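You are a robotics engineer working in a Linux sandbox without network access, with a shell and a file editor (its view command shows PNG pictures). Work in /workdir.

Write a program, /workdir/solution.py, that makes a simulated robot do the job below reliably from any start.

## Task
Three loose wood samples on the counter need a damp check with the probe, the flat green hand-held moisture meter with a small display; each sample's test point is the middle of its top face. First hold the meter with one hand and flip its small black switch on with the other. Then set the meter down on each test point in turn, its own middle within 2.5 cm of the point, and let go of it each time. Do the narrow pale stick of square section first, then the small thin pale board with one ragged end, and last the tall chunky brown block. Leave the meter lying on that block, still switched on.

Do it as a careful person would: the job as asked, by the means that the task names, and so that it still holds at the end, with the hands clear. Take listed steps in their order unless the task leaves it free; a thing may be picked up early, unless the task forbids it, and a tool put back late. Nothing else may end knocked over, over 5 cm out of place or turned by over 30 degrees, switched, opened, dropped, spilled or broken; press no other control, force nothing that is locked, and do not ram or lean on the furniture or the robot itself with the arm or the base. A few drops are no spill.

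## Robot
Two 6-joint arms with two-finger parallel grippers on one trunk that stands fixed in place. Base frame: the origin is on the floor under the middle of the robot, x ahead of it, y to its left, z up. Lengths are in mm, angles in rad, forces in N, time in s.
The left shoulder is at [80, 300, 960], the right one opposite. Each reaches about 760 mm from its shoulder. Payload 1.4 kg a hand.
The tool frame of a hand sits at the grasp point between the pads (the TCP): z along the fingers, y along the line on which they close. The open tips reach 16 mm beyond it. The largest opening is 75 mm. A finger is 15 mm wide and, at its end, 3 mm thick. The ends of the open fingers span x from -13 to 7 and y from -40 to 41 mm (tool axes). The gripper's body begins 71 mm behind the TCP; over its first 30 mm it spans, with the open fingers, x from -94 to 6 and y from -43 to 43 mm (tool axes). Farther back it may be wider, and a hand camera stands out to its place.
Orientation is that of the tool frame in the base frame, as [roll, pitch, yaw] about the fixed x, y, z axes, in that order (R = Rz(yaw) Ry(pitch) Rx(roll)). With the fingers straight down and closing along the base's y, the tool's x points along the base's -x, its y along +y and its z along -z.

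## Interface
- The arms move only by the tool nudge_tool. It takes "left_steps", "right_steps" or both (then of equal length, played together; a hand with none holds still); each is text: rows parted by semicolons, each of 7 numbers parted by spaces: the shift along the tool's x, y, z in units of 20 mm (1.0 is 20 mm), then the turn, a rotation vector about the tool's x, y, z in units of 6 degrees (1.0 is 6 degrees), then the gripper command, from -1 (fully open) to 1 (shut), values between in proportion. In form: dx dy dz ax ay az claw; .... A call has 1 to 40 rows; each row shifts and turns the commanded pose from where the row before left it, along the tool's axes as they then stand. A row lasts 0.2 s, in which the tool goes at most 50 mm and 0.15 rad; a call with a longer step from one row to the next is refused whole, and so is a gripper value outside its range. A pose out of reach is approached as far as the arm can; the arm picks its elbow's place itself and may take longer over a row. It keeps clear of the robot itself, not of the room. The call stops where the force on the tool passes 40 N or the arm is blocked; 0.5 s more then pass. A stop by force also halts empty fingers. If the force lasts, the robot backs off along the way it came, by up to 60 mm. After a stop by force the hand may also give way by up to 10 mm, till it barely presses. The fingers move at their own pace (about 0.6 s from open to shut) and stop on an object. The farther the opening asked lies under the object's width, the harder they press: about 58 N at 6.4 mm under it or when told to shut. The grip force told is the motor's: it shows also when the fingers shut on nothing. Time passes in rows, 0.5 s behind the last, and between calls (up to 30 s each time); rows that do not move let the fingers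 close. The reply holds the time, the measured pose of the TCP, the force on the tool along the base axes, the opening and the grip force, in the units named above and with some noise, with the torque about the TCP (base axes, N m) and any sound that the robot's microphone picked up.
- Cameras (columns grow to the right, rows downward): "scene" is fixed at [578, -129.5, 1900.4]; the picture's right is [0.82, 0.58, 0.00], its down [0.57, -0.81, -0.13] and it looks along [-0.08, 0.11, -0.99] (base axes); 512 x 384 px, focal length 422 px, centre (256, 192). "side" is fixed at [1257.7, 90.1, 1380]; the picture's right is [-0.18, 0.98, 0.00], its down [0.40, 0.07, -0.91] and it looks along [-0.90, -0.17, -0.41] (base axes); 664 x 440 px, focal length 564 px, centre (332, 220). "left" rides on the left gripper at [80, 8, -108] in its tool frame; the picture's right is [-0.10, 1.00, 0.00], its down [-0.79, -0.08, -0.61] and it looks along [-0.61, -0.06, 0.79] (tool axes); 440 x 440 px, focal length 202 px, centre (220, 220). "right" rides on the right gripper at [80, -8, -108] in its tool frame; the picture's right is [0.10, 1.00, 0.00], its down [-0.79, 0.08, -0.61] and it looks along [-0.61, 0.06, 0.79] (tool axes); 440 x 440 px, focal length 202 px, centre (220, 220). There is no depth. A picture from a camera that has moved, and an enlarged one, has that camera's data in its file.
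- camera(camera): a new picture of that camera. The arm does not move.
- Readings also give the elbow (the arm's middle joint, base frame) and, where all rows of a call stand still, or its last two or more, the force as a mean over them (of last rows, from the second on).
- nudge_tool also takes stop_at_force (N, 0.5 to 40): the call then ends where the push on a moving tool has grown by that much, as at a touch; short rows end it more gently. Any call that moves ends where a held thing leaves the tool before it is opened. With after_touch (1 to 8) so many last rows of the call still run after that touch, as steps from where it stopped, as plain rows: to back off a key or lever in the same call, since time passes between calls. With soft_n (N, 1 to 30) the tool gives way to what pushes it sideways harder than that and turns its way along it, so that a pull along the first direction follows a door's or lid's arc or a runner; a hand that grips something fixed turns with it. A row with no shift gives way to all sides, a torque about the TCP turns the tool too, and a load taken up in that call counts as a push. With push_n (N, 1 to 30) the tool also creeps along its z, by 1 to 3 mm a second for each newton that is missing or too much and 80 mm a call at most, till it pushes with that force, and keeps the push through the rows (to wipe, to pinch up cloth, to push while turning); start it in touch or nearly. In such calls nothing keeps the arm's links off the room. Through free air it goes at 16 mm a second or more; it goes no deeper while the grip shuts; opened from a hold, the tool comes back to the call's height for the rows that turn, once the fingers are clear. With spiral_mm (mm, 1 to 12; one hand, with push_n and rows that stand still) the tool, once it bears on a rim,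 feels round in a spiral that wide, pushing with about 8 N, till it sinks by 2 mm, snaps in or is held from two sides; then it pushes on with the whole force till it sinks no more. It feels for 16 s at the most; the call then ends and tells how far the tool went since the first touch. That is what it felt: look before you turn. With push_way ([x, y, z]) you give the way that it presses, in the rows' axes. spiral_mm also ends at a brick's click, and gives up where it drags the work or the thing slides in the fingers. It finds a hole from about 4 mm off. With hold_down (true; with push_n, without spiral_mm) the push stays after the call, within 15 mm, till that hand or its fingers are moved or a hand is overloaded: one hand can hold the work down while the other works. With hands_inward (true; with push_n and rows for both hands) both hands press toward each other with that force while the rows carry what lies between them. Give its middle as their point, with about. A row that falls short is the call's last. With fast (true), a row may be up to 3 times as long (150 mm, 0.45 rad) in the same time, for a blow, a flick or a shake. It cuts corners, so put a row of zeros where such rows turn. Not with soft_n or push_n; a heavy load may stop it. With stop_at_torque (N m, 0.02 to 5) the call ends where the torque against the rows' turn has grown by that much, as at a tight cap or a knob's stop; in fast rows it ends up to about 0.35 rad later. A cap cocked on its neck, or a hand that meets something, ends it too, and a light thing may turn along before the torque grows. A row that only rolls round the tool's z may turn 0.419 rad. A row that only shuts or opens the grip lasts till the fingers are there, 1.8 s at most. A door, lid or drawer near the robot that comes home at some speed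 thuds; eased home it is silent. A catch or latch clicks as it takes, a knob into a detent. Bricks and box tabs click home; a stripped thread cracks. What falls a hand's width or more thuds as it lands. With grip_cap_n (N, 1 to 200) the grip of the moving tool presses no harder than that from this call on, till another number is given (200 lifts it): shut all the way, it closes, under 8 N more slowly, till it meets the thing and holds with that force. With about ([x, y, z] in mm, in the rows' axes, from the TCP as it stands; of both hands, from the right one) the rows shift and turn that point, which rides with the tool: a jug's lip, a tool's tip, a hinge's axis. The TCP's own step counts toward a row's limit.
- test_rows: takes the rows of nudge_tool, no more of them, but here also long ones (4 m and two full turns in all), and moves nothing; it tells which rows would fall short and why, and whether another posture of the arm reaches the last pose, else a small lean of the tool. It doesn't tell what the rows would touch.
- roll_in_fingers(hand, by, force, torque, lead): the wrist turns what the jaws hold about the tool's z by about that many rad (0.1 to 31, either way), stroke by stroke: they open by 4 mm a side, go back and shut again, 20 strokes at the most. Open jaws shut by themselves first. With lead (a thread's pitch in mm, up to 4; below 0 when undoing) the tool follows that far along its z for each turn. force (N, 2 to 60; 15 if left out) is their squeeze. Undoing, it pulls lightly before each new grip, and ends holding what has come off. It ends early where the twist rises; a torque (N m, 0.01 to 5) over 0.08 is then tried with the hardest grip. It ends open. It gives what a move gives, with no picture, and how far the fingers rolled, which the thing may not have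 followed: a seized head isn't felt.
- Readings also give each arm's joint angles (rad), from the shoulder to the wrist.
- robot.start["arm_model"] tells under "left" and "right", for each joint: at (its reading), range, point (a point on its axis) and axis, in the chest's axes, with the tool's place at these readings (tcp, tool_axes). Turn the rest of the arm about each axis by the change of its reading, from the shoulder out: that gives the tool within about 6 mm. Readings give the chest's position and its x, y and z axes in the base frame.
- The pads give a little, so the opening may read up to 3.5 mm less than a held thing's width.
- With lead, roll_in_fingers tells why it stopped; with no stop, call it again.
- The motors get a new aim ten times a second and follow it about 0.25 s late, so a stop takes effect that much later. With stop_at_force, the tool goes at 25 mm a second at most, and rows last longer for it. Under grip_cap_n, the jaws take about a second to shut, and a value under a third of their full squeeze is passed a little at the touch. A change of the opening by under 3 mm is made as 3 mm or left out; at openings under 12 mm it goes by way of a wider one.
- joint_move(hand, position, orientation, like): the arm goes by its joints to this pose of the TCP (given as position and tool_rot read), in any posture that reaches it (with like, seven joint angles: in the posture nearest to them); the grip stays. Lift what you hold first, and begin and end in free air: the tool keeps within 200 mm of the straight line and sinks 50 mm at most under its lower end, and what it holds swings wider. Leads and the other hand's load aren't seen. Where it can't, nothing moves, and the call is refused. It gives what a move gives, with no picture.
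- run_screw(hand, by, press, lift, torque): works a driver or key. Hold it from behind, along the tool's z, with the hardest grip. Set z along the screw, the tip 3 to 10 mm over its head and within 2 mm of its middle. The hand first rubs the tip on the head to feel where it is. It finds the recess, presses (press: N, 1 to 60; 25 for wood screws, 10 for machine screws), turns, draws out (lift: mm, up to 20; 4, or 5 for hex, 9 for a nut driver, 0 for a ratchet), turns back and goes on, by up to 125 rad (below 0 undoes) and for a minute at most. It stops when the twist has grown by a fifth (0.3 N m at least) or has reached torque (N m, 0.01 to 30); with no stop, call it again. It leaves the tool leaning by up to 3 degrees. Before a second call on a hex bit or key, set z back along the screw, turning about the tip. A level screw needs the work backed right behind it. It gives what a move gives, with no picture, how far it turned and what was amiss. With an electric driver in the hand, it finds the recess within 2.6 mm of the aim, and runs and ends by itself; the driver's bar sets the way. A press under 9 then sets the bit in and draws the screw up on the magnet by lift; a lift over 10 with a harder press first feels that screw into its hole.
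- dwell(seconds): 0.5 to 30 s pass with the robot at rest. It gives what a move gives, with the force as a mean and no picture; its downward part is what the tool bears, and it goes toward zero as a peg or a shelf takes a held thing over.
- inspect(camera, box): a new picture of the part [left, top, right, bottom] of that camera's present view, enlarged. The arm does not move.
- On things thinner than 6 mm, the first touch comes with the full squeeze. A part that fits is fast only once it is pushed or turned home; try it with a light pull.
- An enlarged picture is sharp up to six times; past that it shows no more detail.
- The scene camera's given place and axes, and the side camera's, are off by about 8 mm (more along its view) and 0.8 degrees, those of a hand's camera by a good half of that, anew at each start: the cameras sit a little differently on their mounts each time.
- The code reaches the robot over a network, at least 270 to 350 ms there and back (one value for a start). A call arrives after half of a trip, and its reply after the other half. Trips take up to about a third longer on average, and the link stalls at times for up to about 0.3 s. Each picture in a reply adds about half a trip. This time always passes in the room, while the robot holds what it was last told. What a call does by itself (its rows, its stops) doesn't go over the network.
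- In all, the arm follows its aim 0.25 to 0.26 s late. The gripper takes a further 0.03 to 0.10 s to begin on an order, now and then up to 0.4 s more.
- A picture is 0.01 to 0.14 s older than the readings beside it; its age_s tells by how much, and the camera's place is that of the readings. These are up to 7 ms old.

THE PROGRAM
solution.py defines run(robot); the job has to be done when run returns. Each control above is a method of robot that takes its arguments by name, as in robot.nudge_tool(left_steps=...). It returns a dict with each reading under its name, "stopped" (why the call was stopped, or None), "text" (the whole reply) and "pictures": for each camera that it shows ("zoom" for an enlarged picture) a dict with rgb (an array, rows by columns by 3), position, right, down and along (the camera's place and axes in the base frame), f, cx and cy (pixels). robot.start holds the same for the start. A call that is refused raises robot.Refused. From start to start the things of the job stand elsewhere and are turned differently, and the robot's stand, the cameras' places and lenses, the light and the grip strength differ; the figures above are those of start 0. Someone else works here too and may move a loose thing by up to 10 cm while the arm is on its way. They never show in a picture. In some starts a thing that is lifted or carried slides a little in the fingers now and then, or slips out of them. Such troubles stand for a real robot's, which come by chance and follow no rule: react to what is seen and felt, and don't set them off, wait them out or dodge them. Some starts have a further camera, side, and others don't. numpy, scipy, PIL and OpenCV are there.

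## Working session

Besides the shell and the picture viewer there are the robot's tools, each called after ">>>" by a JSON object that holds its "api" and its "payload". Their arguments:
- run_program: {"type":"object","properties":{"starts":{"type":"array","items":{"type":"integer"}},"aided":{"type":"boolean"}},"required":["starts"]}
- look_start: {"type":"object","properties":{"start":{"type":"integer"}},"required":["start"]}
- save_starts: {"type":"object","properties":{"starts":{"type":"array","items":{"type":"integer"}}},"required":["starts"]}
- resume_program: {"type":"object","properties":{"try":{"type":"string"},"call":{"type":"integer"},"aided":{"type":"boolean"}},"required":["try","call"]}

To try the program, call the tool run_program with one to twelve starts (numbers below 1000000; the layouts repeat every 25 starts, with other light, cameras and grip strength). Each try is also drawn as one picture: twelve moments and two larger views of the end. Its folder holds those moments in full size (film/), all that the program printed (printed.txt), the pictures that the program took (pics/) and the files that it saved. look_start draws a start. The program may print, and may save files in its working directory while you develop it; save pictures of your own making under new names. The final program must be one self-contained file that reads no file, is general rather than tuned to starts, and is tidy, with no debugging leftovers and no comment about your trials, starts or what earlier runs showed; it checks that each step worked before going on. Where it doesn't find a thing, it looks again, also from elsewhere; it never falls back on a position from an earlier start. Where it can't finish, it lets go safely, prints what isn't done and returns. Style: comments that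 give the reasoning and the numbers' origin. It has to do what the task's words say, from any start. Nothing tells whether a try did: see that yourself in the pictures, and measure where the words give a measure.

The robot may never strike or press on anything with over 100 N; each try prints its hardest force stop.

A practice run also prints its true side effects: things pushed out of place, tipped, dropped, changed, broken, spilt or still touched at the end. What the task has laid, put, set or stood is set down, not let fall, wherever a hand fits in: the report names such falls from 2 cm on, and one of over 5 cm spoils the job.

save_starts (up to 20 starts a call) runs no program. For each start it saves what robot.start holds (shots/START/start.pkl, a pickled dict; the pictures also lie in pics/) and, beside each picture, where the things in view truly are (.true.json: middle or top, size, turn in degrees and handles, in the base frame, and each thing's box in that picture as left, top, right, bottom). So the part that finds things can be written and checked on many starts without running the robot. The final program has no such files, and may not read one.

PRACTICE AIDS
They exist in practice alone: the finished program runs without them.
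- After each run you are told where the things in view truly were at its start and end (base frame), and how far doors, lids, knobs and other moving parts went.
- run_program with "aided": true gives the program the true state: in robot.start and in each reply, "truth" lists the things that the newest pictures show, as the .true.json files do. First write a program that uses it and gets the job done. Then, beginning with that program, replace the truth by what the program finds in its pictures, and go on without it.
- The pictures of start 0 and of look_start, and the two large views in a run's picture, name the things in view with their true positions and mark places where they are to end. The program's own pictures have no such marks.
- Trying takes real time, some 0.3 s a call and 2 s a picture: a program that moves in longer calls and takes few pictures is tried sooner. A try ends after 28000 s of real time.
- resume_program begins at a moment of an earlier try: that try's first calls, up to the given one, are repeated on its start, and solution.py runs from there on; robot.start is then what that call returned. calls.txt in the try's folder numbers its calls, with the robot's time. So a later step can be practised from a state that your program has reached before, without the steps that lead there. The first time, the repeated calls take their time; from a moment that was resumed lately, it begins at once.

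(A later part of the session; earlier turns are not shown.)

```bash
cd /workdir/dev; cat p2_vision.py
```

```text
# ---------------------------------------------------------------- shapes
def meter_ring(inset, z):
    rear = [(-61 + (11 - inset) * np.cos(a), 10.3 + (11 - inset) * np.sin(a), z) for a in np.linspace(np.pi, 1.65, 6)]
    front = [(49 + (9 - inset) * np.cos(a), 17 + (9 - inset) * np.sin(a), z) for a in np.linspace(np.pi / 2, 0, 6)]
    half = np.array(rear + [(-6, 26 - inset, z)] + front)
    return np.vstack([half, half[::-1] * (1, -1, 1)])


SHELL = np.vstack([meter_ring(*ring) for ring in ((0, 13.5), (0, 19), (0.7, 21.5), (2.5, 23.3), (5, 24))])
DISPLAY = np.array([(5.5, -19, 24.5), (31.7, -19, 24.5), (31.7, 19, 24.5), (5.5, 19, 24.5)])
LEVER_PIVOT, LEVER_SHAPE = (-42, 0, 23), block_points((-3, 3), (-4, 4), (1, 14))
FINGER_OUTLINE = np.array([(-32.3, 38, -20), (-19.3, 38, 1), (-10.2, 38, 11.3), (-6, 38, 16), (5.7, 38, 16),
                           (4.7, 41.5, 15.5), (5.5, 43.5, 0), (6, 46.2, -20)])
SIZE = {"stick": (140.0, 38.0, 38.0), "board": (120.0, 60.0, 19.0), "block": (100.0, 51.0, 80.0)}


def box_corners(size, grow=0.0):
    """Corners of a box whose frame is the middle of its top face."""
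    x, y = size[0] / 2 + grow, size[1] / 2 + grow
    return np.array([(a * x, b * y, z) for z in (0, -size[2]) for a, b in ((1, 1), (-1, 1), (-1, -1), (1, -1))])


# ---------------------------------------------------------------- pictures
def sample(image, pixels, outside=None):
    uv = np.asarray(pixels, np.float32)
    border = dict(borderMode=cv2.BORDER_REPLICATE) if outside is None else dict(borderValue=(outside,) * 4)
    values = cv2.remap(image, uv.reshape(-1, uv.shape[-2], 2), None, cv2.INTER_LINEAR, **border)
    return values.reshape(uv.shape[:-1] + image.shape[2:])


FAINT = 0.14


class View:
    def __init__(self, picture, T=None):
        self.rgb = picture["rgb"]
        self.f, self.centre = picture["f"], np.array([picture["cx"], picture["cy"]]) - 0.5
        self.T = T
        if T is None:
            self.T = pose(picture["position"])
            self.T[:3, :3] = Rotation.from_matrix(np.array([picture[k] for k in ("right", "down", "along")]).T).as_matrix()
        soft = cv2.GaussianBlur(self.rgb.astype(np.float32), (0, 0), 1.0)
        r, g, b = cv2.split(soft)
        self.tone = np.log(soft + 20)
        self.green = (g - np.maximum(r, b)) / (g + 30)
        self.hidden = np.zeros(g.shape, np.uint8)

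    def local(self, points):
        return (np.asarray(points, float) - self.T[:3, 3]) @ self.T[:3, :3]

    def project(self, points):
        c = self.local(points)
        return self.centre + self.f * c[..., :2] / np.maximum(c[..., 2:], 5.0)

    def on_plane(self, pixels, z):
        d = (np.asarray(pixels, float) - self.centre) / self.f
        rays = np.concatenate([d, np.ones_like(d[..., :1])], -1) @ self.T[:3, :3].T
        return self.T[:3, 3] + rays * (z - self.T[2, 3]) / rays[..., 2:]

    def per_mm(self, T):
        return self.f / max(self.local(T[:3, 3])[2], 50)

    def hide(self, points, margin=0):
        ring = cv2.convexHull(np.round(self.project(points)).astype(np.int32))
        cv2.fillConvexPoly(self.hidden, ring, 255)
        cv2.polylines(self.hidden, [ring], True, 255, 1 + int(2 * margin * self.per_mm(pose(np.mean(points, 0)))))

    def free(self, pixels):
        return sample(self.hidden, pixels, 255) == 0

    def green_step(self, outer, inner):
        low, high = (np.clip(sample(self.green, px), -0.03, 0.10) for px in (outer, inner))
        return (high - low) / 0.10

    def bright_step(self, outer, inner):
        return (sample(self.tone, inner) - sample(self.tone, outer)).mean(-1) / 0.7

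    def dark_step(self, outer, inner):
        return (sample(self.tone, outer) - sample(self.tone, inner))[..., 0] / 0.7

    def faint_step(self, outer, inner):
        step = uniform_filter1d(sample(self.tone, outer) - sample(self.tone, inner), 3, axis=0)
        size = np.linalg.norm(step, axis=-1)
        return size / (size + FAINT)


def along(view, T, line, closed=False):
    """Points every 5 px along a line of the model, with their normals in the picture."""
    line = np.vstack([line, line[:1]]) if closed else line
    steps = np.diff(view.project(apply(T, line)), axis=0)
    length = np.linalg.norm(steps, axis=1) + 1e-6
    marks = np.r_[0, np.cumsum(np.minimum(length, 2000))]
    s = np.arange(2.5, marks[-1], 5)
    k = np.searchsorted(marks, s, "right") - 1
    share = (s - marks[k]) / np.diff(marks)[k]
    return line[k] + share[:, None] * np.diff(line, axis=0)[k], steps[k, ::-1] * (1, -1) / length[k, None]


def outline(view, T, vertices):
    order = cv2.convexHull(view.project(apply(T, vertices)).astype(np.float32), returnPoints=False)[:, 0]
    return along(view, T, vertices[order], closed=True)


def meter_edges(view, T):
    yield (*outline(view, T, SHELL), view.green_step)
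    eye = apply(inv(T), [view.T[:3, 3]])[0] - DISPLAY.mean(0)
    if eye[2] > 0.12 * np.linalg.norm(eye):
        yield (*outline(view, T, DISPLAY), view.bright_step)


def finger_edges(view, T):
    yield (*along(view, T, FINGER_OUTLINE), view.dark_step)
    yield (*along(view, T, FINGER_OUTLINE[::-1] * (1, -1, 1)), view.dark_step)


def box_edges(size):
    size = np.array(size) - 1
    corners = box_corners(size)

    def edges(view, T):
        eye = apply(inv(T), [view.T[:3, 3]])[0]
        faces = [eye[1] > size[1] / 2, eye[0] < -size[0] / 2, eye[1] < -size[1] / 2, eye[0] > size[0] / 2]
        for i in range(4):
            j = (i + 1) % 4
            for a, b, seen in ((i, j, True), (i + 4, j + 4, faces[i]), (i, i + 4, faces[i] or faces[i - 1])):
                if seen:
                    yield (*along(view, T, corners[[a, b]]), view.faint_step)
    return edges


def search(view, T, edges, span, count):
    """The `count` best poses that shifting the model across the picture by up to `span` mm gives."""
    per_mm = view.per_mm(T)
    stride = max(1.5 * per_mm, 1.5)
    n = int(span * per_mm / stride)
    shifts = stride * np.mgrid[-n:n + 1, -n:n + 1].reshape(2, -1).T
    score = np.zeros(len(shifts))
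    for points, normals, contrast in edges(view, T):
        if len(points):
            px, off = view.project(apply(T, points))[:, None] + shifts, stride * normals[:, None]
            score += np.where(view.free(px), np.clip(contrast(px + off, px - off), 0, 1), 0.25).sum(0)
    peaks = np.flatnonzero(score == maximum_filter(score.reshape(2 * n + 1, -1), 5).ravel())
    return [shifted(T, view.T[:3, :2] @ shifts[k] / per_mm) for k in peaks[np.argsort(-score[peaks])[:count]]]


def find_steps(view, T, edges, reach):
    found = []
    offsets = np.arange(-np.ceil(reach) - 2, np.ceil(reach) + 2.5)
    for points, normals, contrast in edges(view, T):
        px = view.project(apply(T, points))
        keep = view.free(px + 2 * normals) & view.free(px - 2 * normals) if len(px) else []
        if not np.any(keep):
            continue
        points, normals, px = points[keep], normals[keep], px[keep]
        across = px[:, None] + offsets[:, None] * normals[:, None]
        step = contrast(across + 1.25 * normals[:, None], across - 1.25 * normals[:, None])
        k = 2 + (step * np.exp(-0.5 * (offsets / reach) ** 2))[:, 2:-2].argmax(1)
        near = np.maximum(np.take_along_axis(step, k[:, None] + np.arange(-2, 3), 1), 1e-3)
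        offset = offsets[k] + near ** 4 @ np.arange(-2, 3) / (near ** 4).sum(1)
        found.append((points, normals, px + offset[:, None] * normals, np.clip(near[:, 2] / 0.5, 0, 1)))
    return [np.concatenate(part) for part in zip(*found)]


def fit(view, T, edges, guess, doubt):
    """Pull the model's edges onto the picture's."""
    per_mm = view.per_mm(T)
    prior = 1 / np.square(doubt)
    for reach in (6, 4, 3, 2, 1.5, 1):
        reach = max(reach * per_mm, 2.5)
        steps = find_steps(view, T, edges, reach)
        if not steps:
            return T
        points, normals, seen, strength = steps
        scale = max(reach / 3, 1.0)
        for _ in range(3):
            c = view.local(apply(T, points))
            miss = ((seen - view.project(apply(T, points))) * normals).sum(1)
            pull = view.f / c[:, 2:] * np.c_[normals, -(normals * c[:, :2]).sum(1) / c[:, 2]]
            pull = pull @ view.T[:3, :3].T @ T[:3, :3]
            J = np.c_[pull, np.cross(points, pull)]
            weight = strength / (1 + (miss / scale) ** 2) ** 2 / (8 * scale ** 2)
            off = inv(guess) @ T
            d = np.linalg.solve(J.T @ (J * weight[:, None]) + np.diag(prior),
                                J.T @ (weight * miss) - prior * np.r_[off[:3, 3], rotvec(off)])
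            T = T @ pose(d[:3], d[3:])
    return T


def agreement(view, T, edges, all_round):
    """Share of the visible edge points whose strongest step nearby is the model's; chance gives about 0.2."""
    within = max(1.5, 0.7 * view.per_mm(T))
    steps = find_steps(view, T, edges, 5 * within)
    if not steps:
        return 0.0
    points, normals, seen, strength = steps
    miss = ((seen - view.project(apply(T, points))) * normals).sum(1)
    hits = strength * (np.abs(miss) < within)
    worst_way = eigvalsh(normals.T @ (normals * hits[:, None]), normals.T @ normals + 3 * np.eye(2))[0]
    return (1 - all_round) * hits.sum() / (len(hits) + 10) + all_round * worst_way


def shown(view, T, edges):
    """For each edge of the model, the share that is neither hidden nor outside the picture."""
    return np.array([view.free(view.project(apply(T, points))).mean() for points, _, _ in edges(view, T) if len(points)] or [0])


def shows_digits(view, T):
    """Whether thin dark strokes cover a good part of the display."""
    x, y = np.mgrid[7.5:30:0.5, -17:17.1:0.5]
    px = view.project(apply(T, np.dstack([x, y, 0 * x + DISPLAY[0, 2]])))
    strokes = cv2.morphologyEx(sample(view.tone, px).mean(-1), cv2.MORPH_BLACKHAT, np.ones((13, 13)))
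    return view.free(px).mean() > 0.9 and (strokes[6:-6, 6:-6] > 0.2).mean() > 0.2


def lever_lean(view, T):
    """How much darker it is where only a lever at "on" would stand than where only one at "off" would."""
    masks = []
    for lean in (-25 * DEG, 25 * DEG):
        corners = view.project(apply(T @ pose(LEVER_PIVOT, (0, lean, 0)), LEVER_SHAPE))
        if not view.free(corners).all():
            return 0.0
        masks.append(cv2.fillConvexPoly(np.zeros_like(view.hidden), cv2.convexHull(np.round(corners).astype(np.int32)), 1) > 0)
    off, on = masks
    places = off & ~on, on & ~off
    return view.tone[places[0]].mean() - view.tone[places[1]].mean() if all(p.any() for p in places) else 0.0


def locate(view, guess, edges, span, doubt, all_round=0.0):
    def fitted(start):
        T = fit(view, start, edges, guess, doubt)
        return T, agreement(view, T, edges, all_round)

    if not span:
        return fitted(guess)
    ray, best = guess[:3, 3] - view.T[:3, 3], (guess, 0.0)
    for scales, span, count in (((-0.06, 0, 0.06), span, 2), ((-0.07, -0.03, 0.03, 0.07), min(span, 12), 1)):
        starts = [T for k in scales for T in search(view, shifted(best[0], k * ray), edges, span, count)]
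        best = max([best] + [fitted(T) for T in starts], key=lambda found: found[1])
    return best


def locate_sample(view, guess, name, span, doubt):
    return locate(view, guess, box_edges(SIZE[name]), span, doubt, all_round=0.6)


# ---------------------------------------------------------------- the counter from above
AREA_MIDDLE, AREA_HALF, CELL = np.array([560.0, 30.0]), np.array([280.0, 520.0]), 2.0


def map_frame(z, yaw, shape):
    return flat(*AREA_MIDDLE, z, yaw) @ pose((-CELL * (shape[0] - 1) / 2, -CELL * (shape[1] - 1) / 2, 0))


def from_above(view, image, z, yaw, shape):
    """The picture as a map of the plane at height z, turned by yaw; also the map's frame (cells to mm)."""
    frame = map_frame(z, yaw, shape)
    lens = np.array([[view.f, 0, view.centre[0]], [0, view.f, view.centre[1]], [0, 0, 1]])
    warp = lens @ (inv(view.T) @ frame)[:3, [0, 1, 3]] @ np.diag([CELL, CELL, 1])
    return cv2.warpPerspective(image, warp, shape, flags=cv2.INTER_LINEAR | cv2.WARP_INVERSE_MAP), frame


def against_counter(view):
    """How much lighter, redder and yellower than the bare counter nearby each pixel is."""
    tone = from_above(view, view.tone, COUNTER_Z, 0, (140, 400))[0].reshape(-1, 3)
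    counter = np.median(tone[tone[:, 0] - tone[:, 2] > 0.15], 0)
    mix = np.float32([(1 / 3, 1, 0), (1 / 3, -1, 1), (1 / 3, 0, -1)])
    off = (view.tone - counter) @ mix
    for limit in (0.25, 0.1):
        bare = np.all(np.abs(off) < (limit, 0.035, 0.08), -1).astype(np.float32)[..., None]
        spread = 70 * view.per_mm(pose((*AREA_MIDDLE, COUNTER_Z)))
        mean = cv2.GaussianBlur(np.dstack([off * bare, bare]), (0, 0), spread)
        off = off - mean[..., :3] / (mean[..., 3:] + 0.02)
    return off


def box_candidates(view, name, count=3):
    light, red, yellow = cv2.split(against_counter(view))
    if name == "block":
        like = np.clip((red - 0.015) / 0.04, 0, 1) * (red < 0.22) * np.clip((light + 0.4) / 0.2, 0, 1)
    else:
        like = np.clip((light - 0.01) / 0.06, 0, 1) * (np.abs(red) < 0.07) * (np.abs(yellow) < 0.11)
    layers = np.dstack([light, 3 * red, yellow, like]).astype(np.float32)
    long, wide = (int(round(s / CELL)) for s in SIZE[name][:2])
    found = []
    for yaw in np.arange(0, np.pi, 5 * DEG):
        image, frame = from_above(view, layers, COUNTER_Z + SIZE[name][2], yaw, (560, 560))
        score = cv2.blur(image[..., 3], (long - 2, wide - 2)) ** 3
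        for axis, window, half in ((0, (long * 4 // 5, 1), wide // 2), (1, (1, wide * 4 // 5), long // 2)):
            line = cv2.blur(image[..., :3], window)
            step = cv2.transform((np.roll(line, 1, axis) - np.roll(line, -1, axis)) ** 2, np.ones((1, 3))) ** 0.5
            step = cv2.dilate(step / (step + 0.04), np.ones((3, 3)))
            score *= np.roll(step, half, axis) * np.roll(step, -half, axis)
        rows, columns = np.nonzero((score == cv2.dilate(score, np.ones((15, 15)))) & (score > 0.005))
        found += [(score[r, c], frame @ pose((CELL * c, CELL * r, 0))) for r, c in zip(rows, columns)]
    best = []
    for score, T in sorted(found, key=lambda f: -f[0]):
        if np.all(np.abs(T[:2, 3] - AREA_MIDDLE) < AREA_HALF) and all(np.linalg.norm((T - B)[:2, 3]) > 25 for _, B in best):
            best.append((score, T))
    return best[:count]
```

```bash
cd /workdir/dev; cat p4_plan.py
```

```text
# ---------------------------------------------------------------- what stands on the counter
METER_POINTS = block_points((-72, -36, 0, 36, 72), (-26, 0, 26), (0,))
METER_HULL = np.vstack([SHELL, meter_ring(-1, 7), meter_ring(3, 0), block_points((-50, -33), (-5, 5), (36,)),
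                        block_points((73,), (-10, 10), (8, 16))])
MIDDLE_X = -4.0
UNDERSIDE = np.array([(x, y, 0.0) for x in range(-68, 55, 2) for y in range(-21, 22, 2)])
CLUTTER_Z = COUNTER_Z + 40
MAP_SHAPE = (300, 560)
MAP_CORNER = map_frame(COUNTER_Z, 0, MAP_SHAPE)[:2, 3]


def box_gap(points, T, size):
    local = apply(inv(T), points.reshape(-1, 3)) + (0, 0, size[2] / 2)
    return np.linalg.norm(np.maximum(np.abs(local) - np.array(size) / 2, 0), axis=1).reshape(points.shape[:-1])


def at_level(view, T, z):
    """Slide a pose along the camera's line of sight to the height at which the thing must lie."""
    return flat(*view.on_plane(view.project(T[:3, 3]), z), yaw_of(T))


class Counter:
    def __init__(self):
        self.samples, self.meter, self.under, self.lit = {}, None, None, None
        self.from_edge = self.from_clutter = np.full(MAP_SHAPE[::-1], 200.0)

    def fit_sample(self, eye, name, guess):
        view = eye([guess[:3, 3]], 105)
        if self.meter is not None:
            view.hide(apply(self.meter, METER_HULL), 2)
        T, agree = locate_sample(view, guess, name, 10, (10, 10, 25, 0.025, 0.025, 0.06))
        return at_level(view, T, guess[2, 3]), agree, shown(view, guess, box_edges(SIZE[name])).mean()

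    def has_left(self, eye, name):
        _, agree, in_sight = self.fit_sample(eye, name, self.samples[name])
        return in_sight > 0.4 and agree < 0.48

    def find_sample(self, eye, whole, name):
        known = self.samples.get(name)
        covered = (known is not None and self.meter is not None
                   and box_gap(apply(self.meter, UNDERSIDE), known, SIZE[name]).min() < 3)

        def guesses():
            if known is not None:
                yield known
            if not covered:
                yield from (guess for _, guess in box_candidates(whole, name))

        for guess in guesses():
            T, agree, in_sight = self.fit_sample(eye, name, guess)
            if agree > 0.5 and (in_sight > 0.6 or covered):
                self.samples[name] = T
                return True
        return covered

    def resting(self, T):
        """The pose in which a meter at T's place and heading comes to rest on the counter and the samples."""
        level = T = flat(*T[:3, 3], yaw_of(T))
        for _ in range(2):
            points = apply(T, UNDERSIDE)
            ground = np.full(len(points), COUNTER_Z)
            for name, top in self.samples.items():
                over = np.all(np.abs(apply(inv(top), points)[:, :2]) < np.array(SIZE[name][:2]) / 2 - 2, axis=1)
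                ground[over] = np.maximum(ground[over], top[2, 3])
            plane = np.c_[np.ones(len(points)), UNDERSIDE[:, :2]]
            z, nose_up, left_up = linprog((1, MIDDLE_X, 0), -plane, -ground, bounds=[(0, None), (-0.7, 0.7), (-0.7, 0.7)]).x
            pitch = np.arcsin(nose_up)
            T = (shifted(level, (0, 0, z - level[2, 3])) @ pose(turn=(0, -pitch, 0))
                 @ pose(turn=(np.arcsin(left_up / np.cos(pitch)), 0, 0)))
        return T

    def laid(self, view, T):
        """Slide a fitted meter along the line of sight until it rests on something."""
        top = view.project(apply(T, [(0, 0, 22)])[0])
        for _ in range(3):
            T = self.resting(T)
            seen = apply(T, [(0, 0, 22)])[0]
            T = shifted(T, view.on_plane(top, seen[2]) - seen)
        return T

    def find_meter(self, eye, whole):
        middle = greenest(whole)
        if middle is None:
            return False
        view = eye([middle[:3, 3]], 105)
        fits = []
        for turn in (0, np.pi):
            guess = middle @ flat(0, 0, 0, turn) @ pose((7, 0, 0))
            for _ in range(2):
                fits.append(locate(view, self.laid(view, guess), meter_edges, 12, (10, 10, 20, 0.08, 0.08, 0.1)))
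                guess = fits[-1][0]
        T, agree = max(fits, key=lambda found: found[1])
        if agree < 0.45:
            return False
        lean = lever_lean(view, T) if agree > 0.8 else 0
        self.lit = True if lean > 0.3 or shows_digits(view, T) else False if lean < -0.15 else None
        self.meter = self.laid(view, T)
        level = self.meter[2, 2] > 0.999
        self.under = next((name for name, top in self.samples.items() if level and abs(top[2, 3] - self.meter[2, 3]) < 2), None)
        return True

    def search(self, eye, wanted):
        """Look for the wanted things through this eye; returns those that it did not find."""
        whole = eye()
        return [name for name in wanted
                if not (self.find_meter(eye, whole) if name == "meter" else self.find_sample(eye, whole, name))]

    def map_free_room(self, whole):
        light, red, yellow = cv2.split(against_counter(whole))
        wood = ((np.abs(red) < 0.09) & (yellow > -0.1) & (light > -0.6)).astype(np.uint8)
        white = (light > 0) & (wood == 0) & (np.abs(red) < 0.2)
        paint = white & (cv2.morphologyEx(white.astype(np.uint8), cv2.MORPH_OPEN, np.ones((15, 15))) == 0)
        if self.meter is not None:
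            whole.hide(apply(self.meter, METER_HULL), 6)
        for name, T in self.samples.items():
            whole.hide(apply(T, box_corners(SIZE[name], 10)))
        top = np.zeros(MAP_SHAPE[::-1], np.uint8)
        bare = from_above(whole, wood, COUNTER_Z, 0, MAP_SHAPE)[0]
        cv2.fillConvexPoly(top, cv2.convexHull(largest_patch(bare)), 1)
        things = from_above(whole, ((wood == 0) & ~paint & (whole.hidden == 0)).astype(np.uint8), COUNTER_Z + 10, 0, MAP_SHAPE)[0]
        things = cv2.morphologyEx(things & cv2.erode(top, np.ones((15, 15))), cv2.MORPH_OPEN, np.ones((4, 4)))
        self.from_edge = CELL * cv2.distanceTransform(top, cv2.DIST_L2, 5)
        self.from_clutter = CELL * np.minimum(cv2.distanceTransform(1 - things, cv2.DIST_L2, 5), 200)

    def lookup(self, chart, points):
        cells = np.round((points[..., :2] - MAP_CORNER) / CELL).astype(int)
        return chart[np.clip(cells[..., 1], 0, chart.shape[0] - 1), np.clip(cells[..., 0], 0, chart.shape[1] - 1)]

    def gaps(self, points, but=None):
        gap = np.hypot(self.lookup(self.from_clutter, points), np.maximum(points[..., 2] - CLUTTER_Z, 0)) + 3
        for name, T in self.samples.items():
            if name != but:
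                gap = np.minimum(gap, box_gap(points, T, SIZE[name]))
        return gap.min(-1)

    def room(self, points):
        return np.minimum(self.gaps(points), points[..., 2].min(-1) - COUNTER_Z)


def greenest(view):
    """Middle and long axis of the greenest patch within reach."""
    green, frame = from_above(view, np.maximum(view.green, 0), COUNTER_Z + 45, 0, MAP_SHAPE)
    _, peak, _, (column, row) = cv2.minMaxLoc(cv2.GaussianBlur(green, (0, 0), 20 / CELL))
    near = cv2.circle(np.zeros(green.shape, np.uint8), (column, row), int(110 / CELL), 1, -1)
    patch = largest_patch(near & (green > 0.6 * peak))
    if peak < 0.04 or patch is None:
        return None
    (column, row), sides, angle = cv2.minAreaRect(patch)
    return frame @ flat(CELL * column, CELL * row, -22, (angle + 90 * (sides[0] < sides[1])) * DEG)


def largest_patch(mask):
    mask = cv2.morphologyEx(mask.astype(np.uint8), cv2.MORPH_OPEN, np.ones((3, 3)))
    count, labels, stats, _ = cv2.connectedComponentsWithStats(mask)
    return cv2.findNonZero((labels == 1 + stats[1:, 4].argmax()).astype(np.uint8)) if count > 1 else None


# ---------------------------------------------------------------- planning
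def grip_pose(x, tilt):
    return pose((x, 0, 3 + 16 * np.cos(tilt) + 5.7 * np.sin(tilt))) @ tilted(tilt)


GRIP_X, GRIP_TILT = (a.ravel() for a in np.meshgrid([20, 5, -10, -25, -42], np.arange(10, 66, 5) * DEG))
GRIPS = np.array([grip_pose(x, tilt) for x, tilt in zip(GRIP_X, GRIP_TILT)])
GRIP_COST = 3 * (np.minimum(GRIP_X + 5, 0) / 40) ** 2 + 0.3 * (GRIP_TILT - 25 * DEG) ** 2
HOVER = 35.0
STOPOVER = 2.0
HOPELESS = 1000.0


def pinch(room, plenty, least):
    """Cost of a margin: nothing where there is plenty, 4 at the least that will do, rising steeply below."""
    return 4 * (np.maximum(plenty - room, 0) / (plenty - least)) ** 3


def flip_room(x, tilt):
    return np.where(x > -17, 43 + 0.42 * np.minimum(x, 12) - 0.92 * tilt / DEG, 0)


def fit_to_flip(hand):
    grip = inv(hand.held)
    return flip_room(grip[0, 3], np.arctan2(grip[0, 2], -grip[2, 2])) > 9


FLIP_COST = np.where(flip_room(GRIP_X, GRIP_TILT) > 12, pinch(flip_room(GRIP_X, GRIP_TILT), 26, 12), np.inf)


def handling_cost(counter, hand, rests, support, grips):
    """Cost of standing the meter at each of `rests`, or lifting it from there, with each of `grips`."""
    tools = rests[:, None] @ grips
    reach = np.minimum(hand.slack(tools), hand.slack(shifted(tools, (0, 0, HOVER))))
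    cost = np.full(reach.shape, np.inf)
    ok = reach > 3
    points = hand.points(75)
    tips = points[:, 2] > -30
    cost[ok] = (pinch(reach[ok], 35, 6) + pinch(counter.gaps(apply(tools[ok], points[tips]), support), 25, 3)
                + pinch(counter.room(apply(tools[ok], points[~tips])), 32, 10))
    return cost


def rests_on(counter, name):
    top = counter.samples[name]
    rests = np.array([flat(*top[:3, 3], yaw) @ pose((-MIDDLE_X, 0, 0)) for yaw in np.arange(-90, 91, 6) * DEG])
    return rests, pinch(counter.gaps(apply(rests, METER_POINTS), name), 25, 6)


def free_spots(counter):
    spots = np.array([flat(x, y, COUNTER_Z, yaw * DEG) for x in range(390, 660, 22) for y in range(-330, 391, 24)
                      for yaw in range(-60, 61, 20)])
    cost = pinch(counter.gaps(apply(spots, METER_POINTS)), 40, 16) + pinch(counter.lookup(counter.from_edge, spots[:, :3, 3]), 95, 52)
    return spots[cost < 6], cost[cost < 6]


class Route:
    """Costs of doing the remaining steps, with stops on the bare counter to change the grip or the hand."""

    def __init__(self, counter, hands, steps):
        self.counter, self.step = counter, steps[0]
        self.spots, spot_cost = free_spots(counter)
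        at_spots = {h: handling_cost(counter, h, self.spots, None, GRIPS) for h in hands}
        self.to_go = {h: np.zeros(len(GRIPS)) for h in hands}

        def onward(lift):
            return np.min([(lift[h] + GRIP_COST + self.to_go[h]).min(1, initial=HOPELESS) for h in hands], 0)

        for step in reversed(steps):
            if step in SIZE:
                self.rests, cost = rests_on(counter, step)
                at_rests = {h: handling_cost(counter, h, self.rests, step, GRIPS) for h in hands}
                self.from_rest = cost + (onward(at_rests) if step != steps[-1] else 0)
                direct = {h: (at_rests[h] + self.from_rest[:, None]).min(0) for h in hands}
            else:
                direct = {h: FLIP_COST + self.to_go[h] for h in hands}
            self.direct = self.to_go = direct
            for _ in range(3):
                self.from_spot = STOPOVER + spot_cost + onward(at_spots)
                self.to_go = {h: np.minimum(direct[h], (at_spots[h] + self.from_spot[:, None]).min(0, initial=np.inf))
                              for h in hands}

    def pick(self, hand, failed):
        lift = handling_cost(self.counter, hand, self.counter.meter[None], self.counter.under, GRIPS)[0]
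        cost = lift + GRIP_COST + np.minimum(self.to_go[hand], HOPELESS)
        for grip in (grip for who, grip in failed if who is hand):
            cost[(GRIP_X == GRIP_X[grip]) & (np.abs(GRIP_TILT - GRIP_TILT[grip]) < 12 * DEG)] += STOPOVER
        return cost.min(), cost.argmin()

    def destination(self, hand, direct):
        """Where the meter that this hand holds goes next: its pose there and the sample under it."""
        options = [(self.spots, self.from_spot, None)]
        if direct and self.step in SIZE:
            options.append((self.rests, self.from_rest, self.step))
        best = np.inf, None, None
        for rests, onward, support in options:
            costs = handling_cost(self.counter, hand, rests, support, inv(hand.held)[None])[:, 0] + onward
            for cost, T in zip(costs, rests):
                best = min(best, (cost + effort(hand.tool @ hand.held, T), T, support), key=lambda option: option[0])
        if best[1] is None:
            raise Trouble("there is no place within reach to set the meter down")
        return best[1:]


def from_arm(hand, tool, T):
    """How far T lies, seen from above, from the line between the shoulder and the tool."""
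    return np.linalg.norm(np.linspace(BASE[hand.name], tool[:3, 3], 20)[:, :2] - T[:2, 3], axis=1).min()


def effort(a, b):
    return np.linalg.norm((a - b)[:2, 3]) / 1000 + 0.2 * (yaw_of(inv(a) @ b)) ** 2


PUSH_POINT = np.array([5.6, 0, 5])


def poke(holder, x, y, z):
    """Pose of the other hand, in the meter's frame, with the leading corner of its shut fingers at x, y, z."""
    s = holder.side
    from_rear = np.clip(16 - 0.35 * inv(holder.held)[0, 3], 9, 20) * DEG
    return (pose((x, s * y, z), (-s * 102 * DEG, 0, 0)) @ pose(turn=(0, from_rear, 0)) @ pose(-PUSH_POINT))


STAND_OFF = (-80, -85, 62)
LEVER = (-50.5, 5, 31)


def flip_station(counter, holder, other):
    stations = np.array([flat(x, y, z, -holder.side * yaw * DEG) for x in range(400, 661, 20) for y in range(-200, 201, 25)
                         for z in (945, 970, 1000, 1025) for yaw in range(0, 61, 12)])
    cost = pinch(counter.lookup(counter.from_edge, stations[:, :3, 3]), 100, 45) + (stations[:, 2, 3] - 945) / 80
    cost += 0.2 * pinch(counter.gaps(apply(stations, METER_POINTS) * (1, 1, 0) + (0, 0, COUNTER_Z)), 20, 0)
    cost += pinch(counter.room(apply(stations, METER_POINTS)), 40, 22)
    for hand, T in ((holder, inv(holder.held)), (other, poke(holder, -35, 5, 31)), (other, poke(holder, *STAND_OFF))):
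        cost += pinch(hand.slack(stations @ T), 35, 10) + pinch(counter.room(apply(stations @ T, hand.points(54 * (hand is holder)))), 45, 22)
    cost += [effort(holder.tool @ holder.held, T) for T in stations]
    return stations[cost.argmin()]
```

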